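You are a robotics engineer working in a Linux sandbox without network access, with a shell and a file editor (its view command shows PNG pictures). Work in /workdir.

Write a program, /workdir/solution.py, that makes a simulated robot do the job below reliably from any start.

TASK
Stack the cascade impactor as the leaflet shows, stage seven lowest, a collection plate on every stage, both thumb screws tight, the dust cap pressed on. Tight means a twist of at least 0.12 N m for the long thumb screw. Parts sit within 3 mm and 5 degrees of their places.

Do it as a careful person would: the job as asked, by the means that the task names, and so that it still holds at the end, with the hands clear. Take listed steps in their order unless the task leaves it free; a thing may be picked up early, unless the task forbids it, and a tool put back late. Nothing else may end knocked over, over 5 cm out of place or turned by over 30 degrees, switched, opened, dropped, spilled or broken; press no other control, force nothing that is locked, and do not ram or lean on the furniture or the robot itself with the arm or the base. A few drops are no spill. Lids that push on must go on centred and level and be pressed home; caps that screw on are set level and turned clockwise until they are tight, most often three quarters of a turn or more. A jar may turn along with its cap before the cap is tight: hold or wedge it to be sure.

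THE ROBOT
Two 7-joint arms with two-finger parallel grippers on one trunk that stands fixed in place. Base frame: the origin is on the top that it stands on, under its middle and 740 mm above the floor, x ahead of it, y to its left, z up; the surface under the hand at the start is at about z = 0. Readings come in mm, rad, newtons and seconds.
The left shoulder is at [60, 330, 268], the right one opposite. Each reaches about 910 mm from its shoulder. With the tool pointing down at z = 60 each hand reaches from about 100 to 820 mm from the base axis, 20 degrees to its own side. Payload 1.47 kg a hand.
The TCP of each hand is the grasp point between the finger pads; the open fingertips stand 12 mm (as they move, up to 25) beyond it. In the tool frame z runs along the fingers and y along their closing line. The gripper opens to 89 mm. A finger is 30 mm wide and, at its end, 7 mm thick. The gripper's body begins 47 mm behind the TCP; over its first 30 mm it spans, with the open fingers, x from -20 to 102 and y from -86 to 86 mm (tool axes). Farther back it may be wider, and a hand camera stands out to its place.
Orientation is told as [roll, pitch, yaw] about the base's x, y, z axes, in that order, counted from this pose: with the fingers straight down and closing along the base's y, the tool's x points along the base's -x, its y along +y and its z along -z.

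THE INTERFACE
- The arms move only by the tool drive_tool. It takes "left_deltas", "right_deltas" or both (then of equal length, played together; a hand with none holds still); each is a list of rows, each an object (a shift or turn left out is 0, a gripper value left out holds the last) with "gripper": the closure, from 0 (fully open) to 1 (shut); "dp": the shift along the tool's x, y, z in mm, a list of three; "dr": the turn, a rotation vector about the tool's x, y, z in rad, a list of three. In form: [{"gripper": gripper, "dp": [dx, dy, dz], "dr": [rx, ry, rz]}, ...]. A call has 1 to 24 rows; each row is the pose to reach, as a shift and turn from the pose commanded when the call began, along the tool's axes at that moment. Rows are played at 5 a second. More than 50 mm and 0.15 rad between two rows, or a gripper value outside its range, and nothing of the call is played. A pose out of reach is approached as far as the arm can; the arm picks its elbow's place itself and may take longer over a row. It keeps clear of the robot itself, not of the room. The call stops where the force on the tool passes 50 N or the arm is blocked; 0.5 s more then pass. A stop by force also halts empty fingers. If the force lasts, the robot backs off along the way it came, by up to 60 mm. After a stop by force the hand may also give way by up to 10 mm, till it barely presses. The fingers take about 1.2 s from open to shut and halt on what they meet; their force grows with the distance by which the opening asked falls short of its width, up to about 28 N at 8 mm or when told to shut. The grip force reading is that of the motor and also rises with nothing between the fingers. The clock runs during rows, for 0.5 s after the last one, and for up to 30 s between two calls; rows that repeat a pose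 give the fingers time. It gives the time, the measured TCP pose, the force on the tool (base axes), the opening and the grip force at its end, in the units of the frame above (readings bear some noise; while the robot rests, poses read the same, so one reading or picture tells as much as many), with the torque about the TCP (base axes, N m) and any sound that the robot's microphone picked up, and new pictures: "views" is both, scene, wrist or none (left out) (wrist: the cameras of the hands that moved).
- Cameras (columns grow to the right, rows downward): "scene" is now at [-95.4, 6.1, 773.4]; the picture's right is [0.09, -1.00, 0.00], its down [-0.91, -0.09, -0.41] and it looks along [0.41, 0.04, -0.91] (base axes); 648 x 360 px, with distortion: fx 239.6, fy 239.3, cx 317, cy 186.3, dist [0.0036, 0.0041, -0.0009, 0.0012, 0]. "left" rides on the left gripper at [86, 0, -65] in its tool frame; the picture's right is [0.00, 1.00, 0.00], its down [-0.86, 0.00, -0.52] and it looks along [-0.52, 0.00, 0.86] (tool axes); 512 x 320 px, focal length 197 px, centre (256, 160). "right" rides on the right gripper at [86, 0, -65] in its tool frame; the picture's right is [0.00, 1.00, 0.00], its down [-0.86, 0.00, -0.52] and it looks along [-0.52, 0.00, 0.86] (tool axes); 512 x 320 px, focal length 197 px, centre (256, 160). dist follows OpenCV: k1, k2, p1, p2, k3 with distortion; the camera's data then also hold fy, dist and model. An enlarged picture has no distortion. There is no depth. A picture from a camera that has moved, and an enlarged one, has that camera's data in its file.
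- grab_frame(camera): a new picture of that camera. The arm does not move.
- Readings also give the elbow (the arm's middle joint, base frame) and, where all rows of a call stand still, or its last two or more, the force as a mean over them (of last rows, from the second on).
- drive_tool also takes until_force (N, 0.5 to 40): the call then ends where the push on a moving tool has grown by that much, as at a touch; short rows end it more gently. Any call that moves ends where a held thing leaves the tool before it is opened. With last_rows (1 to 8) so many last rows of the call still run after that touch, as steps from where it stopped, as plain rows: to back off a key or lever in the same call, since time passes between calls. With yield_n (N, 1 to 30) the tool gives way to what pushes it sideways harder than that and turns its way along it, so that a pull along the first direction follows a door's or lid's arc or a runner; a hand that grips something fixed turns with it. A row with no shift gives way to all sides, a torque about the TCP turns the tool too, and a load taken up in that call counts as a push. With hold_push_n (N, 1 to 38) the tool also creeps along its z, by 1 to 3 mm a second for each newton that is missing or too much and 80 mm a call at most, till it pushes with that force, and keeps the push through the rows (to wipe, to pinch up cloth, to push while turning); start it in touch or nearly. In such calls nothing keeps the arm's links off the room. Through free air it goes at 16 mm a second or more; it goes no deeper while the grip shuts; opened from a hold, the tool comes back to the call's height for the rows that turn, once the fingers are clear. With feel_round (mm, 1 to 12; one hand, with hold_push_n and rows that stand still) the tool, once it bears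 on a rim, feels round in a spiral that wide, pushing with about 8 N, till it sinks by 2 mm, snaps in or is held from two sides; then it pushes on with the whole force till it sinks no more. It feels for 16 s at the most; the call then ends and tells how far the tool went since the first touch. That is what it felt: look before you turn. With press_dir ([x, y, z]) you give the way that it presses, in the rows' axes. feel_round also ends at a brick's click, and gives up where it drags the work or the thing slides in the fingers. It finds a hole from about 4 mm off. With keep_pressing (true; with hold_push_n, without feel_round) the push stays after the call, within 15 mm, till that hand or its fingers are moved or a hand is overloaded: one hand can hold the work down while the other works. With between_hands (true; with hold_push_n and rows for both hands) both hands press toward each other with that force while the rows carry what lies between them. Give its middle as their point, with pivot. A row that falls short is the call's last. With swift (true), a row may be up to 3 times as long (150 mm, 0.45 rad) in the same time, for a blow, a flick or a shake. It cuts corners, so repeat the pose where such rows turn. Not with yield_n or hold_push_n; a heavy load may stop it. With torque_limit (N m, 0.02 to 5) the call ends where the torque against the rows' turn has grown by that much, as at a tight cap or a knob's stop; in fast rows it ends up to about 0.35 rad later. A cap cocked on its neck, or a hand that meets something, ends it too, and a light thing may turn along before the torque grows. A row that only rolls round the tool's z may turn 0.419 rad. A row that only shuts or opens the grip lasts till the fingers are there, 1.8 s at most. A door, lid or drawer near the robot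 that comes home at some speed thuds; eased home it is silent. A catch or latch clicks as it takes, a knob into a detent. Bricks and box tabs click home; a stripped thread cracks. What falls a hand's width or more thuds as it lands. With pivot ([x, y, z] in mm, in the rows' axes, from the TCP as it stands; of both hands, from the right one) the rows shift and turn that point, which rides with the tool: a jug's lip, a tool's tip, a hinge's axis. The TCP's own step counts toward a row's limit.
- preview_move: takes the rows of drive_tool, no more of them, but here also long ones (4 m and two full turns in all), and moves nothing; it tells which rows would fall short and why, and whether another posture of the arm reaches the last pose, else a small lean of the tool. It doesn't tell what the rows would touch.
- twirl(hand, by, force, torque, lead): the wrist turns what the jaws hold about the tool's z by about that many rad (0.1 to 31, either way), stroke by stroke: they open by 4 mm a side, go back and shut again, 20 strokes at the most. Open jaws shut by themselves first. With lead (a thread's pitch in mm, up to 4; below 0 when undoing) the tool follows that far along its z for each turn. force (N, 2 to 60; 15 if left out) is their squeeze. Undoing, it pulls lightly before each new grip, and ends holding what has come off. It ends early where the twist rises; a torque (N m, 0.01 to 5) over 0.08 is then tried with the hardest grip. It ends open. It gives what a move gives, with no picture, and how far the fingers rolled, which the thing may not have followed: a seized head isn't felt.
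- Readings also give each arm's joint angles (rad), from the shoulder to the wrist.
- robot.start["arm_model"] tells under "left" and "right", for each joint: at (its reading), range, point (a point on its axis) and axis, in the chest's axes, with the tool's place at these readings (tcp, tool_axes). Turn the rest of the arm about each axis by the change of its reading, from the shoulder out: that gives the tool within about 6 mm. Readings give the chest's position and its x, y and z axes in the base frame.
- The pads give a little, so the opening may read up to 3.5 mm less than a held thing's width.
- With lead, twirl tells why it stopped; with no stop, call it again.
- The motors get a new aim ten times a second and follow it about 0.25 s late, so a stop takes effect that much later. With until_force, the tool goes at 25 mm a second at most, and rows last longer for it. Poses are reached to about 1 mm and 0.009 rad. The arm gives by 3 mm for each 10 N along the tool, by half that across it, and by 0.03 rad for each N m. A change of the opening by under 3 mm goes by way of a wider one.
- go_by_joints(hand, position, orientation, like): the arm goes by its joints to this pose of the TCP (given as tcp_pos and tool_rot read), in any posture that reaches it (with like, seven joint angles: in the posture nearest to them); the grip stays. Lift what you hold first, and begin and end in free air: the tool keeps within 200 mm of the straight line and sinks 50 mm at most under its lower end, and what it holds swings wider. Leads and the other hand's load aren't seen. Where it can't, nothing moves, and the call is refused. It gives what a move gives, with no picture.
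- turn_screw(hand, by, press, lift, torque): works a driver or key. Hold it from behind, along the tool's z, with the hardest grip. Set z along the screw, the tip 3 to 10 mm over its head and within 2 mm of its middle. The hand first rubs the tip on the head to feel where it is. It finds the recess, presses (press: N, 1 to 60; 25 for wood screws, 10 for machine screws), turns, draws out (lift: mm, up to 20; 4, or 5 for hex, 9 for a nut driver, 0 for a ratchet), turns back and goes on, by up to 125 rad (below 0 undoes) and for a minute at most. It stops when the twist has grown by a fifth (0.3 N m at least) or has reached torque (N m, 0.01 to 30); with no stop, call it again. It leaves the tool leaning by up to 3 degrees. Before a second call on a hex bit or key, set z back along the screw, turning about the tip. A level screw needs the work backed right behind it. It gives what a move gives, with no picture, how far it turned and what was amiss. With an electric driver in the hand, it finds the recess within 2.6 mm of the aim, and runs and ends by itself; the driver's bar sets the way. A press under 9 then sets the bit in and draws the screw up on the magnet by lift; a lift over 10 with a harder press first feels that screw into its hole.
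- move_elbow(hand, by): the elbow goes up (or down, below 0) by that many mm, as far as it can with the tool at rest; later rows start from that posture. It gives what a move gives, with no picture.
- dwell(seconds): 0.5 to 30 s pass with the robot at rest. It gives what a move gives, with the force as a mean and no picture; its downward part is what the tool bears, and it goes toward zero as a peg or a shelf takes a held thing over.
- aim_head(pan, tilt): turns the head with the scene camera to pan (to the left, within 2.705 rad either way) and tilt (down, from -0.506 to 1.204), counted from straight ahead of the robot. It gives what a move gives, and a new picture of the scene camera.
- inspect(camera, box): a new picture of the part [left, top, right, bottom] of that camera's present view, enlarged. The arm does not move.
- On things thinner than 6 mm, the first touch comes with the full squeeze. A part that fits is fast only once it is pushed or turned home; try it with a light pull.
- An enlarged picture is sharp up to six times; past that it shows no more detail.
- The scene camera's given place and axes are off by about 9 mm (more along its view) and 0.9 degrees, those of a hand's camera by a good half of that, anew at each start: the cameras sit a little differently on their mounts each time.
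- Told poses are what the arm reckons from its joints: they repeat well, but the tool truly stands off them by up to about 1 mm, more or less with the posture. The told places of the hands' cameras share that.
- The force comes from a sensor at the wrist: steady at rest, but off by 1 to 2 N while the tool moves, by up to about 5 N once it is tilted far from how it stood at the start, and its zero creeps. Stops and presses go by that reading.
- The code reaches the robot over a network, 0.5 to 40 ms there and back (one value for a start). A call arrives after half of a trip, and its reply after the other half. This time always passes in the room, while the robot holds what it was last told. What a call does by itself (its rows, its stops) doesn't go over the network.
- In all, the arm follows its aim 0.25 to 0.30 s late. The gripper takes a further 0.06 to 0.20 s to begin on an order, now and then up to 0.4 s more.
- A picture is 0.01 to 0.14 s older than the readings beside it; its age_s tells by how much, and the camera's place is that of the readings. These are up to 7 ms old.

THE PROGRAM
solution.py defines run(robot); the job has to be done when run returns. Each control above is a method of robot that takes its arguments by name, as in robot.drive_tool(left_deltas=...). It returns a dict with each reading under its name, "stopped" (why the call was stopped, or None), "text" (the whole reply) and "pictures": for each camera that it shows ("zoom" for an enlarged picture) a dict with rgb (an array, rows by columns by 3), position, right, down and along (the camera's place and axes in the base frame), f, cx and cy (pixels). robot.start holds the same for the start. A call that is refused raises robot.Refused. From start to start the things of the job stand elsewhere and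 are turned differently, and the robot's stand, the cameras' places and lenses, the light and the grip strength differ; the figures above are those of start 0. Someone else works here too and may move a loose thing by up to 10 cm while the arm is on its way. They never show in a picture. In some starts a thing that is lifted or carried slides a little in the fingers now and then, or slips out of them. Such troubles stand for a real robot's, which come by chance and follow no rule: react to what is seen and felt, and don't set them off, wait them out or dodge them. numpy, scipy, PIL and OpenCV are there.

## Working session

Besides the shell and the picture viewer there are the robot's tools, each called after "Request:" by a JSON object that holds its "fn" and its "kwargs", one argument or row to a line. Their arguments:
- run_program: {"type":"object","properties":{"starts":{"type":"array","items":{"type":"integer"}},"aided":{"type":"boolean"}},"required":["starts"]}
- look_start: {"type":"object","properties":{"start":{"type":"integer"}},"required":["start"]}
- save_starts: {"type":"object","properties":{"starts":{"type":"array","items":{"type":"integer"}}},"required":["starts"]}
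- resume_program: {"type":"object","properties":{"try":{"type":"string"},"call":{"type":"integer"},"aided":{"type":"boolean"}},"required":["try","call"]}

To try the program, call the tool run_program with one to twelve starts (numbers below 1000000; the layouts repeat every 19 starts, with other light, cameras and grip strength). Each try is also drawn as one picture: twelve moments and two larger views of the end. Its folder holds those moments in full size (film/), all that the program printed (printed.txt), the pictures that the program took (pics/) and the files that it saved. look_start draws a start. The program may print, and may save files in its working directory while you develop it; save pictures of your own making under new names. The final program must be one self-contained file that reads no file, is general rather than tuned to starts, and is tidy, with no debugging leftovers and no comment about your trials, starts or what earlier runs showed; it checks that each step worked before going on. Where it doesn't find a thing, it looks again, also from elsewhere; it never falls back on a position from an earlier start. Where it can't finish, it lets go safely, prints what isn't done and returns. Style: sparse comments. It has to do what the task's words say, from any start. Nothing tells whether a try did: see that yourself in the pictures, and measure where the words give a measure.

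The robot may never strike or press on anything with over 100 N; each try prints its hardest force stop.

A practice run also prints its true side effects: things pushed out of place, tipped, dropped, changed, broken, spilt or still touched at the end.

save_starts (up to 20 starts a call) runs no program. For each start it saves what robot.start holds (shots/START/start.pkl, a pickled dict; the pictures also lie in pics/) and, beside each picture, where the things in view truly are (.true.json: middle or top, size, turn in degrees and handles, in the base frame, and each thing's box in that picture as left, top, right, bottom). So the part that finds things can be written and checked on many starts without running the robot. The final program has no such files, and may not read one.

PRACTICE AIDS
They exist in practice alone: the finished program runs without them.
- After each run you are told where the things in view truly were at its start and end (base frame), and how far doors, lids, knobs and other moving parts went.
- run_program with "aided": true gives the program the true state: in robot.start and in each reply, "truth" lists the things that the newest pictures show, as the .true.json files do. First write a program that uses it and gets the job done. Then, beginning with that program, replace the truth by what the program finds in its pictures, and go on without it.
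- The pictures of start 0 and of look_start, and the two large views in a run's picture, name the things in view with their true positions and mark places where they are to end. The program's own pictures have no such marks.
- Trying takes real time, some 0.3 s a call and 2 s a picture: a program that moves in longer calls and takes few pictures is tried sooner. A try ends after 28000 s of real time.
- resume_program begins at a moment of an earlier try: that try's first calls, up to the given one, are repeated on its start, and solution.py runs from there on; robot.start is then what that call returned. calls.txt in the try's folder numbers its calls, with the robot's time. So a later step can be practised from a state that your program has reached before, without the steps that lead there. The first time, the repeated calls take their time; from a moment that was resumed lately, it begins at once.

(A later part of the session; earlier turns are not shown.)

```bash
cd /workdir && cat src/g_recovery.py
```

```text
# ---------------------------------------------------------------- parts that have fallen

RIGHTING_LEANS = [-0.5, -0.25, 0.0, 0.25, 0.5, 0.75, 0.9, 1.02]
ON_ITS_SIDE, SCREW_LYING = 1.62, 1.51


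def righting_grasps(thing, waist, up):
    """The (tcp, axes, cost, load) of grasps that stand a fallen part up, or else lay it down to be taken anew."""
    kind, hand, tip = thing.kind, fingers_for(thing.kind), fingertip(thing.kind.width)
    goals, least_lean, lying = {0.0: 0.65}, RIGHTING_LEANS[0], ON_ITS_SIDE
    if kind is SCREW:
        goals, least_lean, lying = {0.0: 0.01}, -0.8, SCREW_LYING
    if up[2] < 0.4:
        goals.update({lying: 0.06, -lying: 0.06})
    contacts = grid(np.arange(-8, 9, 2.0), [0], tip - np.arange(-1, 8.0))

    def lowest(lean):
        return (hand[:, :3] @ down(0, lean)[2] - hand[:, 3]).min() - contacts @ down(0, lean)[2]

    grasps = []
    for yaw, lean, goal in product(bearing(up) + YAWS, RIGHTING_LEANS, goals):
        along, across, upward = up @ turn(2, yaw)
        last_lean = np.clip(lean + wrap(goal - np.arctan2(along, upward)), least_lean, RIGHTING_LEANS[-1])
        axes = down(yaw, lean)
        level = axes @ down(0, last_lean).T
        miss, rest = norm(up @ level - turn(1, goal) @ UP), waist_height(kind, up @ level)
        off_the_table = np.minimum(lowest(lean) + waist[2], lowest(last_lean) + rest) > 2.5
        hold = np.where(off_the_table, tip - contacts[:, 2] - np.abs(contacts[:, 0]) / 4, -np.inf)
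        if miss < goals[goal] and abs(across) < 0.45 and off_the_table.any() and (kind is not SCREW or last_lean < 0.3):
            tcp = waist - axes @ contacts[hold.argmax()]
            cost = abs(lean) + 1.5 * abs(last_lean) + 2 * miss + 3 * abs(goal) + 6 * abs(across) - hold.max() / 8
            grasps.append((tcp, axes, cost, Load(thing, (tcp, axes), waist - rest * level[:, 2], level)))
    return grasps


class Recovery(Handling):
    def in_the_open(self, view, points):
        """Which points of the table a view shows with nothing known on them or before them."""
        clear = self.in_sight(view, points, self.screens() + [0, 0, 0, 3])
        for height in np.arange(0, 160, 12):
            ray = points + (view.position - points) * height / view.position[2]
            clear &= block_distance(ray, self.blocks()) > 8 + height / 10
        return clear

    def look_round(self, at):
        """Looks at a place from three sides; gives the (support, waist, axis) of the fallen part there, or None."""
        kind, arms, yaws, views = self.fallen.kind, self.arms, YAWS, []
        with suppress(Blocked):
            while len(views) < 3:
                poses = [(at + z * UP + 15 * heading(yaw), down(yaw), z / 100) for yaw in yaws for z in (150, 240)]
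                way = self.reach(partial(self.plan, arms, poses, hand_spheres(FULL_OPENING), 0), FULL_OPENING)
                views.append(way.arm.close_up(at, min(kind.size + 20, 60)))
                arms, yaws = [way.arm], yaws[np.abs(wrap(yaws - yaw_of(way.axes))) > 1.4]
        if len(views) < 2:
            return None
        others = [t.at + t.kind.waist * UP for t in self.things + self.stack if t.kind.width == kind.width]
        score, waist, up = tumbled(views, kind, at, np.reshape(others, (-1, 3)))
        DEBUG('round', at, len(views), [round(score, 2)], waist, up, [has_colour(view, waist, self.fallen) for view in views])
        if score < 0.18 or not any(has_colour(view, waist, self.fallen) for view in views):
            return None
        if abs(up[2]) > 0.97 and waist[2] < waist_height(kind, np.sign(up[2]) * UP) + 2.5:
            up = UP * (np.sign(up[2]) if kind is not CAP else -1 if hollow(views, waist) else 1)
            waist[2] = waist_height(kind, up)
        return score, waist, up

    def search(self):
        """Looks about for the fallen part and gives its pose, unless it stands ready to be taken."""
        thing, tried, poses = self.fallen, [], []
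        self.unseen = np.maximum(self.unseen, np.exp(-apart(self.cells, self.fell_at) / 300))
        self.doubt(self.fell_at)
        for _ in range(4):
            view = not poses and self.look_elsewhere()
            if not view or len(self.named(thing.name)) >= self.lacking(thing.name):
                break
            for at in strays(view, thing, self.fell_at, partial(self.in_the_open, view)):
                if all(apart(at, place) > 30 for place in tried) and all(pose[0] < 0.26 for pose in poses):
                    poses += filter(None, [self.look_round(at)])
                    tried.append(at)
        return max(poses, key=lambda pose: pose[0], default=None)

    def plan_righting(self, grasps):
        kind = self.fallen.kind
        return self.plan(self.arms, [grasp[:3] for grasp in grasps], fingers_for(kind), max(HOVER, kind.size + 35))

    def take_fallen(self, waist, up):
        """Lifts the fallen part, and gives the arm that holds it."""
        kind, grasps = self.fallen.kind, righting_grasps(self.fallen, waist, up)
        way = self.reach(partial(self.plan_righting, grasps), kind.width + FINGER_GAP)
        arm, height = way.arm, way.arm.aim[0][2]
        DEBUG('righting', way.arm.hand, way.cost, len(grasps), np.arcsin(way.axes[2, 0]), next(load for tcp, _, _, load in grasps if tcp is way.tcp).lean, way.postures[0])
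        if not self.grasp(arm, Thing(kind, waist), way.axes, way.tcp):
            self.failed_ways.append(way)
            raise Trouble(f'the fallen {self.fallen.name} could not be taken up')
        arm.load = next(load for tcp, _, _, load in grasps if tcp is way.tcp)
        arm.shift((height - way.tcp[2]) * UP, step=12)
        return arm

    def lay_out(self, arm, up):
        """Lays the held screw, whose axis in the load's frame is given, so that a hand gets at its knob end-on."""
        for spot, yaw in product(self.free_spots(YOKE, [arm]), YAWS):
            axis = turn(2, yaw) @ up
            knob = spot + 70 * axis * [1, 1, 0]
            if self.room(YOKE, spot, np.array([yaw])) > 6:
                onward = self.plan_righting(righting_grasps(self.fallen, knob + SCREW.width / 2 * UP, axis))
                way = onward and onward.cost < 3.3 and self.plan_release([arm], arm.load, knob, [yaw])
                if way and self.approach(way):
                    DEBUG('lay out', knob, axis, onward.cost, way.cost)
                    self.lower(arm, knob, yaw, 10)
                    self.let_go(arm)
                    return knob
        raise Blocked('no room to lay the screw out')

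    def recover(self):
        """Finds the part that has slipped out of the fingers, and stands it up where it has toppled."""
        thing, pose = self.fallen, self.search()
        for _ in range(6):
            if not pose:
                break
            _, self.fell_at, up = pose
            if up[2] == 1:
                self.things.append(Thing(thing.kind, self.fell_at * [1, 1, 0], colour=thing.colour))
                break
            arm = self.take_fallen(self.fell_at, up)
            up = up @ arm.aim[1] @ arm.load.axes
            if thing.kind is not SCREW:
                self.set_aside(arm, {})
                self.fell_at = self.things.pop().at
            elif up[2] < 0.9:
                self.fell_at = self.lay_out(arm, up)
            else:
                break
            pose = self.look_round(self.fell_at + 12 * UP) or self.search()
        else:
            raise Trouble(f'the {thing.name} does not stay upright')
        self.fallen = None
```

```bash
cd /workdir && cat src/h_job.py; cat dev/toss2.py; cat dev/hooks.py; cat dev/full.py
```

```text
# ---------------------------------------------------------------- the job

STACKED = ['filter'] + [name for colour in STAGE_ORDER for name in (f'{colour} stage', 'plate')] + ['cone']
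TIGHT = 0.18
BASE_SHIFT = 43.0
YOKE_TOP = SEAT_HEIGHT + len(STAGE_ORDER) * STAGE_PITCH + CONE_SHOULDER + YOKE.height
SCREW_START, SCREW_HOME, CAP_DEPTH = 71.0, 65.3, 11.0


def kind_of(name):
    return {'filter': FILTER, 'plate': PLATE, 'cone': CONE}.get(name, STAGE)


def limited(vector, length):
    return unit(vector) * min(norm(vector), length)


class Job(Recovery):
    @property
    def base(self):
        return self.find('base')[0]

    def stacked(self, kind):
        return [thing for thing in self.stack if thing.kind is kind]

    def seat(self):
        """The middle of the shoulder on which the next stage rests."""
        stages = self.stacked(STAGE)
        return stages[-1].at + STAGE_PITCH * UP if stages else self.base.at + SEAT_HEIGHT * UP

    def locate(self, arm, outline, at, yaw=0.0, slack=8, sweep=0.0, depth=1.5):
        """The place and turn of an outline on the stack, whose height is known."""
        view = arm.close_up(at + outline[:, 0] @ turn(2, yaw).T, slack + 3)
        found, axes, score = view.fit(outline, at, turn(2, yaw), slack, depth, (0, 0, sweep))
        DEBUG('locate', at, found - at, round(yaw_of(axes) - wrap(yaw), 3), score)
        if score < 0.18:
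            raise Trouble('the stack is not as it should be')
        return found, yaw_of(axes)

    def locate_seat(self, arm):
        at = self.locate(arm, spigot(0), self.seat(), slack=8 if self.stack else 25)[0]
        if not self.stacked(STAGE):
            self.base.at[:2], self.base.rough = at[:2], False
        return at

    def locate_base(self, arm):
        self.locate_seat(arm)
        self.base.yaw = self.locate(arm, FOOTPRINT, self.base.at, self.base.yaw, 3, 0.45)[1]

    def fetch(self, name, kind, goal, yaws=lambda: YAWS, lift=HOVER):
        """Brings a part over its place, handing it on by way of the table where one grasp cannot do it."""
        for _ in range(3):
            placers = self.placers(kind, goal(), yaws(), lift)
            arm = next((arm for arm in self.arms if arm.load), None) or self.pick(name, placers)
            extra = min([cost for (taker, lean), cost in placers.items()
                         if taker is arm and abs(lean - arm.load.lean) < 0.1], default=np.inf)
            direct = kind is SCREW or extra <= RELAY_COST + 2 * arm.load.thing.relayed
            for _ in range(4 * int(direct)):
                way = self.plan_release([arm], arm.load, goal(), yaws(), lift)
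                if way and self.approach(way):
                    DEBUG('over', arm.hand, round(arm.load.lean, 2), 'cost %.2f' % way.cost, way.postures[0])
                    return arm, yaw_of(way.axes)
            self.set_aside(arm, self.placers(kind, goal(), yaws(), lift) if direct else placers)
        raise Trouble(f'the {name} could not be brought to its place')

    def site_cost(self, at):
        """How hard it is to work on a stack at this place."""
        base, here = self.base, self.base.at
        base.at = at
        ways = [self.plan_release(self.arms, ideal_load(STAGE, 0), at + z * UP, YAWS[::2]) for z in (34, 90, 125, 160)]
        ways += [self.plan_grasp(Thing(SCREW, self.post(side) + SCREW_HOME * UP), self.arms) for side in (1, -1)]
        base.at = here
        return np.mean([min(way.cost, 3) if way else 3 for way in ways])

    def reach_post(self, lag):
        """Brings a hand over one of the base's posts, by preference the one that lags more."""
        def planner():
            ways = [(self.plan_grasp(Thing(POST, self.post(side)), self.arms, lean), norm(lag(side)) / 5)
                    for side in (1, -1) for lean in (0.0, -0.2, 0.25, -0.4)]
            return min(ways, key=lambda entry: entry[0].cost - entry[1] if entry[0] else np.inf)[0]

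        way = self.reach(planner, POST.width + FINGER_GAP)
        self.scan(way.arm.picture(), False)
        self.locate_base(way.arm)
        return way, min((1, -1), key=lambda side: apart(self.post(side), way.tcp))

    def drag_post(self, way, side, by):
        arm = way.arm
        if not self.grasp(arm, Thing(POST, self.post(side)), way.axes):
            return self.failed_ways.append(way)
        self.base.relayed, start = True, arm.pose[0]
        arm.shift(by, step=3, until_force=25)
        DEBUG('dragged', side, by, arm.pose[0] - start, arm.read('force'), arm.read('moment'))
        self.base.at = self.base.at + (arm.pose[0] - start) * [0.7, 0.7, 0]
        arm.grip(POST.width + FINGER_GAP)
        arm.shift(HOVER * UP, step=15)
        self.locate_base(arm)

    def ease_base(self):
        """Walks the base a little way off an arm's column, where it stands too near to be worked on."""
        nearest = min(apart(self.post(side), shoulder(hand)) for side in (-1, 0, 1) for hand in SIDE)
        if self.base.relayed or nearest > 150:
            return
        self.base.rough = False
        way, side = self.reach_post(lambda side: np.zeros(3))
        here, yaw, blocks = self.base.at.copy(), self.base.yaw, self.blocks(self.base)
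        rim = rectangle(85, 45, 5)[:, 0] @ turn(2, yaw).T
        sites = [at for at in here + BASE_SHIFT * heading(YAWS) if block_distance(at + rim, blocks).min() > 8]
        site = min([here] + sites, key=self.site_cost)

        def lag(end):
            return site + end * POST_SPAN * heading(self.base.yaw + wrap(yaw - self.base.yaw, np.pi)) - self.post(end)

        DEBUG('ease', here, site - here, way.arm.hand, way.cost, way.axes[2, 0])
        for _ in range(6):
            by = limited(lag(side), np.clip(BASE_SHIFT / 2 + norm(lag(side)) - norm(lag(-side)), 0, BASE_SHIFT))
            if norm(by) < 6:
                return
            self.drag_post(way, side, by)
            if max(norm(lag(1)), norm(lag(-1))) < 9:
                return
            way, side = self.reach_post(lag)

    def prepare(self):
        if self.cells is None:
            self.survey()
        for arm in self.arms:
            with suppress(Blocked):
                if not arm.calibrated:
                    self.calibrate(arm)
        with suppress(Blocked):
            self.ease_base()

    def make_way(self):
        """Moves parts off that the growing stack would hem in."""
        for level, name in enumerate(STACKED + ['yoke', 'cap']):
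            things = [t for t in self.named(name) if apart(t.at, self.base.at) < 150 and not t.relayed]
            if not things or name == 'plate' or level <= len(self.stack):
                continue
            thing, fixtures = things[0], self.fixtures
            height = SEAT_HEIGHT + level * STAGE_PITCH / 2 if name in STACKED else YOKE_TOP + 20
            self.fixtures = fixtures + [block(self.base.at, height, 31)]
            if thing.kind is CAP:
                self.fixtures.append(block(self.base.at, height, 3, (74, 16), self.base.yaw))
            later = [self.plan_grasp(thing, self.arms, lean) for lean in (0.0, -0.2)]
            self.fixtures = fixtures
            now = self.plan_grasp(thing, self.arms)
            hemmed_in = now and all(not way or way.cost > now.cost + 1.3 for way in later)
            if hemmed_in and len(self.free_spots(thing.kind, [now.arm])) > 2:
                DEBUG('make way', name, now.cost, [way and way.cost for way in later])
                placers = self.placers(thing.kind, self.base.at + 160 * UP, YAWS, HOVER)
                self.set_aside(self.pick(name, {}), placers)

    def stack_part(self, name):
        kind = kind_of(name)
        if kind is STAGE:
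            self.make_way()
        inlay = kind in (PLATE, FILTER)
        rest = LUG_HEIGHT * UP * inlay
        arm, yaw = self.fetch(name, kind, lambda: self.seat() + rest)
        for _ in range(4):
            self.check_load(arm)
            self.look_past_load(arm)
            goal = self.locate_seat(arm) + rest
            # the play of each joint is used to keep the stack plumb
            plumb = limited((self.base.at - goal) * [0.7, 0.7, 0], 0 if inlay else 0.45)
            gap = self.lower(arm, goal + plumb, yaw, 5 if inlay else 8)
            DEBUG('placed', name, 'gap', gap, arm.read('force'), arm.pose[0] + arm.pose[1] @ arm.load.at - goal, 'drift', (goal - self.base.at)[:2])
            if gap > (2.2 if inlay else 3):
                arm.shift((HOVER - gap) * UP, step=15)
                continue
            thing = self.let_go(arm)
            at = self.locate(arm, kind.outline, goal)[0]
            if apart(at, goal) < 1.7:
                thing.at = np.r_[at[:2], (self.seat() + rest)[2]]
                return self.stack.append(thing)
            thing.at = at + 2 * UP
            if not self.take(arm, thing, arm.aim[1]):
                break
        raise Trouble(f'the {name} does not go into its seat')

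    def look_past_load(self, arm):
        """Where the load hides what is below it, shifts the hand along its closing line to the freer side."""
        if arm.load.thing.kind is YOKE or arm.load.lean > 0.1:
            tcp, axes = arm.aim
            places = tcp + np.outer([85, -85, 60, -60], axes[:, 1])
            q, reached = follow(arm.hand, np.array([arm.joints] * 4), places, axes)
            costs = np.where(reached, crowding(self.space(arm).clearance(q)), np.inf) + awkwardness(q) + [0, 0, 1, 1]
            if costs.min() < np.inf:
                arm.move(places[costs.argmin()])

    def fit_yoke(self):
        base, cone = self.base, self.stacked(CONE)[0]
        arm, yaw = self.fetch('yoke', YOKE, lambda: cone.at + CONE_SHOULDER * UP, lambda: base.yaw + YAWS[::12])
        for _ in range(4):
            self.look_past_load(arm)
            self.check_load(arm)
            goal = self.locate(arm, CONE.outline, cone.at)[0] + CONE_SHOULDER * UP
            foot, base.yaw = self.locate(arm, FOOTPRINT, base.at, base.yaw, 3, 0.12)
            base.at[:2], cone.at[:2] = foot[:2], goal[:2]
            yaw += wrap(base.yaw - yaw, np.pi)
            gap = self.lower(arm, goal, yaw, 33)
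            DEBUG('placed yoke gap', gap, arm.read('force'), arm.pose[0] + arm.pose[1] @ arm.load.at - goal, 'drift', (goal - base.at)[:2])
            if gap < 5:
                yoke = self.let_go(arm)
                yoke.at = cone.at + CONE_SHOULDER * UP
                yoke.yaw = self.locate(arm, YOKE.outline, yoke.at, base.yaw, 3, 0.12)[1]
                return self.stack.append(yoke)
            arm.shift((HOVER - gap) * UP, step=8)
        raise Trouble('the yoke does not go over the tube')

    def post(self, side):
        return self.base.at + side * POST_SPAN * heading(self.base.yaw)

    def yoke_slope(self, arm, side):
        """How far the yoke's end at this side is tipped down."""
        yoke = self.stacked(YOKE)[0]
        view = arm.close_up(yoke.at + YOKE.outline[:, 0] @ turn(2, yoke.yaw).T)
        axes = view.fit(YOKE.outline, yoke.at, turn(2, yoke.yaw), 3, 0, (0, 0.12, 0.12))[1]
        DEBUG('yoke', at - yoke.at, round(yaw_of(axes) - wrap(yoke.yaw), 3), round(-side * axes[2, 0], 3), score)
        yoke.yaw = yaw_of(axes)
        return -side * axes[2, 0]

    def enter_yoke(self, arm, side, yaw):
        """Threads the held screw through the yoke, which would tip unfelt if the tip missed the hole."""
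        yoke = self.stacked(YOKE)[0]
        for nudge in (0, 0, 0.7, -0.7, 1.4, -1.4):
            self.check_load(arm)
            level = self.yoke_slope(arm, side)
            hole = yoke.at + side * POST_SPAN * heading(yoke.yaw) + YOKE.height * UP
            arm.move(*arm.load.tool_pose(hole + 24 * UP, yaw), step=10)
            view = arm.close_up(hole, 15)
            self.check_tip(arm, view, 4)
            hole, _, score = view.fit(YOKE_HOLE, hole, np.eye(3), 5, pivot=np.zeros(3))
            DEBUG('hole', hole, score)
            if score < 0.2:
                continue
            aim = hole + nudge * heading(yaw)
            arm.move(*arm.load.tool_pose(aim + 2.5 * UP, yaw), step=5)
            arm.settle(arm.load.at, aim, 0.2)
            if arm.shift(-6.5 * UP, step=0.8, until_force=3) and self.yoke_slope(arm, side) - level < 0.045:
                if arm.shift(-25 * UP, step=2, until_force=3):
                    return hole
            arm.move(arm.load.tool_pose(aim + 30 * UP, yaw)[0], step=3)
        raise Trouble('the screw does not go through the yoke')

    def insert_screw(self, side):
        arm, yaw = self.fetch('screw', SCREW, lambda: self.post(side) + SCREW_HOME * UP, lift=170)
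        hole = self.enter_yoke(arm, side, yaw)
        along = heading(self.base.yaw)
        slant = (self.post(side) - hole) @ along
        post = self.post(side) - (slant - np.clip(slant, -1.5, 1.5)) * along
        arm.move(arm.load.tool_pose(post + (YOKE_TOP - 45) * UP, yaw)[0], step=4, until_force=3)
        for aim in [post, *(post + 2.5 * heading(YAWS[::6]))]:
            if arm.move(arm.load.tool_pose(aim + (POST_HEIGHT + 4) * UP, yaw)[0], step=5, until_force=4):
                arm.shift(-14 * UP, step=1, until_force=4)
            DEBUG('post', arm.height_over(post), arm.read('force'))
            if abs(arm.height_over(post) - SCREW_START + 0.5) < 2.6:
                break
            arm.shift(max(POST_HEIGHT + 4 - arm.height_over(post), 3) * UP, step=3)
        else:
            raise Trouble('the screw does not find its post')
        self.stack.append(Thing(SCREW, np.r_[hole[:2], SCREW_START]))
        self.let_go(arm, 80)

    def screw_at(self, side):
        return min(self.stacked(SCREW), key=lambda thing: apart(thing.at, self.post(side)))

    def reach_knob(self, screw):
        """Puts open fingers round a knob; gives the arm and the angles between which its hand can roll."""
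        way = self.reach(lambda: self.plan_grasp(screw, self.arms), SCREW.width + FINGER_GAP)
        arm = way.arm
        view = arm.close_up(screw.at + SCREW.outline[:, 0], SCREW.border)
        seen = examine(view, SCREW, screw.at, 10)
        DEBUG('knob', arm.hand, screw.at, seen and (seen.at, seen.score), arm.joints)
        if seen and apart(seen.at, screw.at) < 5:
            screw.at = seen.at
        tcp = grasp_pose(SCREW, screw.at, DOWN)
        if not (arm.move(tcp + 20 * UP, step=15) and arm.move(tcp, step=4, until_force=5)):
            raise Trouble('the knob is not where it should be')
        arm.settle(np.zeros(3), tcp, 0.5)
        angles, sign = np.linspace(-2.8, 2.8, 57), joint_signs(arm.hand)[6]
        clear = self.space(arm, screw).clearance(np.c_[np.tile(arm.joints[:6], (57, 1)), sign * angles]) > 3
        now = np.argmin(np.abs(angles - sign * arm.joints[6]))
        ends = []
        for onward in (-1, 1):
            free = angles[now::onward][np.logical_and.accumulate(clear[now::onward])]
            playable = (end for end in free[::-4] if arm.can_play(arm.roll_rows(end + 0.1 * onward)))
            ends.append(next(playable, angles[now]))
< truncated lines 292-301 >
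...h_knob(screw)
        while screw.at[2] > SCREW_HOME + 0.5:
            stroke = min(last - first, (screw.at[2] - SCREW_HOME - 0.3) / THREAD_PITCH * 2 * np.pi)
            arm.roll(first, SCREW.width + 8)
            if not arm.roll(first + stroke, SCREW.width - 3, torque_limit=0.08):
                break
            screw.at[2] -= stroke / (2 * np.pi) * THREAD_PITCH
            arm.grip(SCREW.width + 8)
            arm.shift(-stroke / (2 * np.pi) * THREAD_PITCH * UP)
        DEBUG('run down to', screw.at[2])
        arm.grip(SCREW.width + FINGER_GAP)
        arm.shift(80 * UP, step=15)

    def tighten(self, side):
        screw = self.screw_at(side)
        arm, first, last = self.reach_knob(screw)
        tcp, turned, tight = arm.aim[0], 0, False
        while turned < 45 and not tight:
            arm.move(tcp)
            arm.roll(first + 0.3, SCREW.width + 8)
            tight = arm.twirl(last - first - 0.5, TIGHT if turned < 20 else 0.8 * TIGHT)
            turned += last - first - 0.5
        arm.grip(SCREW.width + FINGER_GAP)
        arm.shift(50 * UP, step=15)
        screw.at[2] = SCREW_HOME
        proud = self.touch_top(arm, screw.at + SCREW.height * UP)
        screw.at[2] += np.clip(proud, 0, SCREW_START - SCREW_HOME)
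        DEBUG('tight', tight, turned, 'proud', proud)
        arm.shift(70 * UP, step=15)
        if not tight or proud > 2.5:
            raise Trouble('the screw is not tight')

    def touch_top(self, arm, top):
        """Touches a part with the shut fingers, and tells how much higher it is than it should be."""
        tcp = top + fingertip(4) * UP
        arm.grip(4)
        if arm.move(tcp + 25 * UP, step=15) and arm.move(tcp + 7 * UP, step=5, until_force=3):
            arm.shift(-12 * UP, step=0.8, until_force=3)
        return arm.pose[0][2] - tcp[2]

    def put_cap(self):
        cone = self.stacked(CONE)[0]
        arm, yaw = self.fetch('cap', CAP, lambda: cone.at + (CONE.height - CAP_DEPTH) * UP)
        for _ in range(4):
            self.check_load(arm)
            self.look_past_load(arm)
            goal = self.locate(arm, TUBE_TOP, cone.at + CONE.height * UP, depth=0)[0] - CAP_DEPTH * UP
            gap = self.lower(arm, goal, yaw, CAP_DEPTH + 3)
            DEBUG('cap', gap, arm.read('force'))
            if gap < CAP_DEPTH / 2:
                cap = self.let_go(arm)
                cap.at = goal
                return self.stack.append(cap)
            arm.shift((HOVER - gap) * UP, step=15)
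        raise Trouble('the cap does not go over the tube')

    def press_cap(self):
        cap = self.stacked(CAP)[0]
        arm = self.reach(lambda: self.plan_grasp(cap, self.arms), 50).arm
        top = self.locate(arm, CAP.outline, cap.at, depth=0)[0] + CAP.height * UP
        if self.touch_top(arm, top) < CAP_DEPTH / 2:
            arm.drive([{}] * 10, hold_push_n=22)
        proud, push = arm.pose[0][2] - fingertip(4) - top[2], arm.read('force')[2]
        DEBUG('pressed', proud, arm.read('force'))
        arm.shift(HOVER * UP, step=15)
        if abs(proud) > 3 or push < 15:
            raise Trouble('the cap is not home')

    def review_stack(self, name):
        """Looks whether the stack is still in its place, and whether the next part has come to lie on it."""
        arms = [arm for arm in self.arms if arm.calibrated and not arm.load]
        if not arms:
            return
        base, cones = self.base, self.stacked(CONE)
        crown, top = (TUBE_TOP, cones[0].at + CONE.height * UP) if cones else (spigot(0), self.seat())
        poses = [(top + 150 * UP, down(yaw, lean), -lean) for yaw in YAWS for lean in (0, -0.2)]
        arm = self.reach(lambda: self.plan(arms, poses, hand_spheres(60), 0), 60).arm
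        whole = np.vstack([crown + np.outer([1, 0, 0], top[2] * UP), FOOTPRINT])
        view = arm.picture()
        fits = [view.fit(whole, base.at + by, turn(2, base.yaw), 16, 0, (0, 0, 0.5))
                for by in grid(*[np.arange(-105, 106, 30)] * 2, [0])]
        unmoved = view.fit(whole, base.at, turn(2, base.yaw), 6, 0, (0, 0, 0.05))
        for at, axes, _ in [unmoved] + sorted(fits, key=lambda fit: -fit[2])[:2]:
            at = at + top[2] * UP
            seen, _, score = arm.close_up(at + crown[:, 0]).fit(crown, at, np.eye(3), 6, 1.5)
            DEBUG('review', top, seen, base.yaw, yaw_of(axes), score)
            if score > 0.33:
                twist = wrap(yaw_of(axes) - base.yaw)
                for thing in self.stack + [base] if apart(seen, top) > 3 else []:
                    thing.at, thing.yaw = np.r_[seen[:2], top[2]] + turn(2, twist) @ (thing.at - top), thing.yaw + twist
                break
        self.scan(view, False)
        if name in STACKED:
            kind = kind_of(name)
            at = self.seat() + 3 * UP
            seen = examine(arm.close_up(at + kind.outline[:, 0], 25), kind, at, 20, 2)
            DEBUG('on top', seen and (seen.name, seen.at, seen.score))
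            if seen and seen.name == name and seen.score > 0.3:
                seen.relayed = True
                self.things.append(seen)

    def free_hands(self, keep=None):
        """Lifts the hands clear, and puts down what they still hold."""
        for arm in self.arms:
            arm.aim = arm.pose
            if arm.load and arm.call('dwell', seconds=1.5) and not arm.holds():
                if arm.load.thing.kind in SECTIONS:
                    self.fallen, self.fell_at = arm.load.thing, arm.pose[0]
                arm.load = None
                self.doubt(arm.pose[0])
            if not arm.load and arm.opening < 30:
                arm.grip(min(arm.read('grip_width') + FINGER_GAP, FULL_OPENING))
            for _ in range(5):
                if self.space(arm).clearance(arm.joints)[0] < 10 and arm.pose[0][2] < 400 or arm.pose[0][2] < 130:
                    arm.shift(45 * UP, step=5)
        for arm in self.arms:
            if arm.load and arm.load.thing.kind is not keep:
                self.set_aside(arm, {})

    def attempt(self, name, step):
        done, self.failed_ways = len(self.stack), []
        for trial in range(6):
            try:
                if trial:
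                    self.free_hands(keep=SCREW)
                    with suppress(Blocked):
                        self.review_stack(name)
                if self.fallen:
                    self.recover()
                return len(self.stack) > done or step()
            except Trouble as trouble:
                print(f'{name}: {trouble}')
                DEBUG('TROUBLE', name, trouble)
        raise Trouble('gave up after six attempts')

    def give_up(self):
        try:
            self.free_hands()
        except Trouble:
            for arm in self.arms:
                if arm.load:
                    arm.load = None
                    arm.shift(-arm.pose[0][2] * UP, step=5, until_force=3)
                    arm.grip(FULL_OPENING)
                    arm.shift(HOVER * UP)

    def steps(self):
        steps = [('survey', self.prepare)] + [(name, partial(self.stack_part, name)) for name in STACKED]
        steps.append(('yoke', self.fit_yoke))
        for side in (1, -1):
            steps += [('screw', partial(self.insert_screw, side)), ('screwing in', partial(self.run_down, side))]
        steps += [('tightening', partial(self.tighten, side)) for side in (-1, 1)]
        return steps + [('cap', self.put_cap), ('pressing the cap', self.press_cap)]


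def run(robot):
    job = Job(robot)
    steps = job.steps()
    try:
        while steps:
            job.attempt(*steps[0])
            del steps[0]
            DEBUG(_state(job))
        print('The impactor is assembled.')
    except Trouble as trouble:
        print(f"Stopped: {trouble}. Not done: {', '.join(name for name, _ in steps)}.")
        job.give_up()
def toss(j,name,lean,height,onto,rng):
    arm=j.pick(name,{(a,0.):0 for a in j.arms});kind=arm.load.thing.kind
    waist=arm.load.at+arm.load.axes[:,2]*(kind.bite+4)
    if onto:
        c=[t for t in j.things if t.kind.name==onto and 200<apart(t.at,shoulder(arm.hand))<680 and apart(t.at,j.base.at)>130]
        t=c[rng.integers(len(c))]
        spots=t.at+(t.kind.width/2+rng.uniform(3,10))*heading(rng.uniform(0,7,12))
    else: spots=j.free_spots(YOKE if kind is SCREW else STAGE,[arm])
    for spot in spots:
        for yaw in rng.uniform(0,7,10):
            ax=down(yaw,lean);tcp=spot+height*UP-ax@waist+(40*heading(yaw) if kind is SCREW else 0)
            if kind is SCREW and j.room(YOKE,spot,np.array([yaw]))<0: continue
            way=j.plan([arm],[(tcp,ax,0)],arm.spheres() if kind is SCREW else hand_spheres(kind.width),120)
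            if way and way.cost<2.5 and j.approach(way):
                arm.move(tcp,step=10,until_force=8)
                arm.grip(kind.width+25);th,arm.load=arm.load.thing,None;arm.shift(130*UP);j.fallen,j.fell_at=th,arm.pose[0]+rng.normal(0,40,3);return
    j.set_aside(arm,{})
def flip(j,name,steps,rng):
    c=j.named(name);th=c[rng.integers(len(c))];j.things.remove(th);j.fallen,j.fell_at=th,th.at
    for _ in range(steps):
        _,w,u=j.look_round(j.fell_at+th.kind.waist*UP)
        a=j.take_fallen(w,-u);a.load.at-=a.load.axes[:,2]*3*(abs(u[2])<.5);j.set_aside(a,{});j.fell_at=j.things.pop().at
_lr=Recovery.look_round
def lr(j,at):
    _S['truth']=[];r=_lr(j,at);name=j.fallen.name
    c=[t for t in _S['truth'] if all(w in t['name'] for w in name.split()) and 'stand' not in t['name']]
    t=min(c,key=lambda t:apart(t['centre'],at)) if c else None
    m=f" {t and t['tilt']}/{r and int(np.degrees(np.arccos(r[2][2])))}"+(f"(d{apart(t['centre'],at):.0f})" if t and not r else '');print(m,end='');DEBUG('TRUE',m,t)
    return r
Recovery.look_round=lr
def run(robot):
    j=Job(robot);rng=np.random.default_rng(int(abs(robot.start['left_tcp_pos'][0])*10))
    try:
        j.prepare()
        cs=[c+' stage' for c in rng.permutation(STAGE_ORDER[1:])];cs.insert(rng.integers(3),'black stage')
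        jobs=[(toss,'screw',.8,118,None),(flip,'cone',1),(flip,'cap',rng.integers(1,3)),(flip,cs[0],2),(flip,'plate',2),(toss,cs[1],0,42,'stage'),(toss,'plate',0,42,'stage')]
        for k in rng.permutation(len(jobs))[:5]:
            f,*a=jobs[k];print('\n'+a[0],f.__name__,end='');DEBUG('=====',a)
            try: f(j,*a,rng)
            except Exception as e: print(' SETUP',repr(e)[:60],end='');j.free_hands()
            print(' |',end='');DEBUG('----- recover')
            try:
                j.attempt(a[0],lambda:0)
                j.free_hands()
                print(' ok',end='')
            except Trouble as e: print(' FAIL',e,end='');j.fallen=None;j.give_up()
    except Exception: print(traceback.format_exc()[-600:])
    _save(None)
import pickle,time,traceback,sys
np.set_printoptions(precision=2,suppress=True,linewidth=400,legacy='1.25')
_log=open('debug.txt','w');_V=[];_S={'n':0,'truth':None}
def DEBUG(*a): print(_S['n'],*[round(float(x),2) if isinstance(x,(float,np.floating)) else x for x in a],file=_log,flush=True)
_call=Arm.call
def _c(self,control,**a):
    try: r=_call(self,control,**a)
    except Blocked as e:
        DEBUG('REFUSED',self.hand,str(e)[:90],self.joints,np.array(a.get('like',0)));raise
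    except Dropped as e:
        _S['n']+=1;DEBUG('DROPPED',control,self.hand,e,self.pose[0]);raise
    _S['n']+=1
    x=[l for l in r['text'].split('\n') if l and not l.startswith(('left_','right_','chest','head','time','truth')) and 'joints allow' not in l and 'f, cx and cy' not in l and 'every row is in reach' not in l]
    if x and control!='grab_frame': DEBUG('   *',control,self.hand,' | '.join(x)[:400])
    if r.get('truth') and control=='grab_frame': _S['truth']=list(r['truth'])
    if r.get('truth') and control=='inspect' and _S['truth'] is not None: _S['truth']=_S['truth']+[t for t in r['truth'] if not any(u['name']==t['name'] and u['centre']==t['centre'] for u in _S['truth'])]
    return r
Arm.call=_c
_pic=Arm.picture
def _p(self,box=None):
    v=_pic(self,box);f=sys._getframe(1)
    if f.f_code.co_name=='close_up': f=f.f_back
    _V.append(dict(n=_S['n'],tag=f.f_code.co_name,hand=self.hand,position=v.position,axes=v.axes,f=v.f,centre=v.centre,tool=v.tool,offset=self.camera_offsets[-1],truth=_S['truth'] if box is None else None,
        load=self.load and (self.load.thing.name,self.load.at,self.load.axes),png=cv2.imencode('.png',v.rgb.astype(np.uint8))[1]))
    return v
Arm.picture=_p
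def _save(j):
    pickle.dump(_V,open('views.pkl','wb'))
    print('cpu %.0f'%time.process_time())
_K={k.name:k for k in (BASE,STAGE,PLATE,FILTER,CONE,YOKE,SCREW,CAP)}
def _t(t): return {**t.__dict__,'kind':t.kind.name}
def _u(d):
    t=Thing(_K[d['kind']],d['at']);t.__dict__.update({**d,'kind':t.kind});return t
def _state(j):
    s=dict(things=[_t(t) for t in j.things],stack=[_t(t) for t in j.stack],rest={k:getattr(j,k) for k in('fixtures','screw_stand','cells','unseen','on_table')},
      arms=[dict(d={k:getattr(a,k) for k in('aim','opening','mount','calibrated','camera_offsets')},load=a.load and (_t(a.load.thing),a.load.at,a.load.axes)) for a in j.arms],
      readings={k:v for k,v in j.readings.items() if k not in('pictures','truth')},n=_S['n'])
    pickle.dump(s,open(f"state{_S['n']}.pkl",'wb'));return 'STATE'
def _restore(robot,s):
    pic=dict(position=np.zeros(3),right=[1.,0,0],down=[0,1.,0],along=[0,0,1.],f=197.0,cx=256,cy=160,rgb=np.zeros((320,512,3),np.uint8))
    robot.start.update({**s['readings'],**robot.start,'pictures':{'left':pic,'right':pic}})
    j=Job(robot);j.things=[_u(d) for d in s['things']];j.stack=[_u(d) for d in s['stack']];j.__dict__.update(s['rest']);_S['n']=s['n']
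    for a,d in zip(j.arms,s['arms']):
        a.__dict__.update(d['d'])
        if d['load']: a.load=Load(_u(d['load'][0]),(np.zeros(3),np.eye(3)),*d['load'][1:])
    return j
def truth(j,arm):
    r=arm.call('inspect',camera=arm.hand,box=[216,150,296,250])
    DEBUG('T',*[(t['name'][-5:],*map(int,t['centre'][:2]),int(t['yaw']),t['tilt'],*map(int,t['foot_top_z'])) for t in r.get('truth',[]) if t['name'][-4:] in('crew','yoke','cone',' cap','base')])
_MISS=[]
def MISS(): return _MISS.pop(0) if _MISS else 0
_run=run;_J=[]
_init=Job.__init__
def _i(self,robot): _init(self,robot);_J.append(self)
Job.__init__=_i
def side_view(j):
    b=j.base;poses=[(b.at+190*heading(a)+190*UP,down(a+np.pi,-0.75),0) for a in b.yaw+np.array([1.2,1.57,1.9,-1.2,-1.57,-1.9])]
    arm=j.reach(lambda:j.plan(j.arms,poses,hand_spheres(89),0),89).arm
    arm.close_up(b.at+grid([-60,60],[-60,60],[0,230]));arm.close_up(b.at+grid([-50,50],[-50,50],[205]))
def run(robot):
    try:
        _run(robot)
        j=_J[0];r=j.call('grab_frame',camera=min(j.arms,key=lambda a:apart(a.pose[0],j.base.at)).hand)
        DEBUG('END',*[(t['name'][:3],*map(int,t['centre'][:2]),t['tilt'],int(t['foot_top_z'][0])) for t in sorted(r.get('truth',[]),key=lambda t:t['foot_top_z'][0])])
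        if SIDE_VIEW: side_view(j)
    except Exception: print(traceback.format_exc()[-500:])
    _save(None)
SIDE_VIEW=False
```

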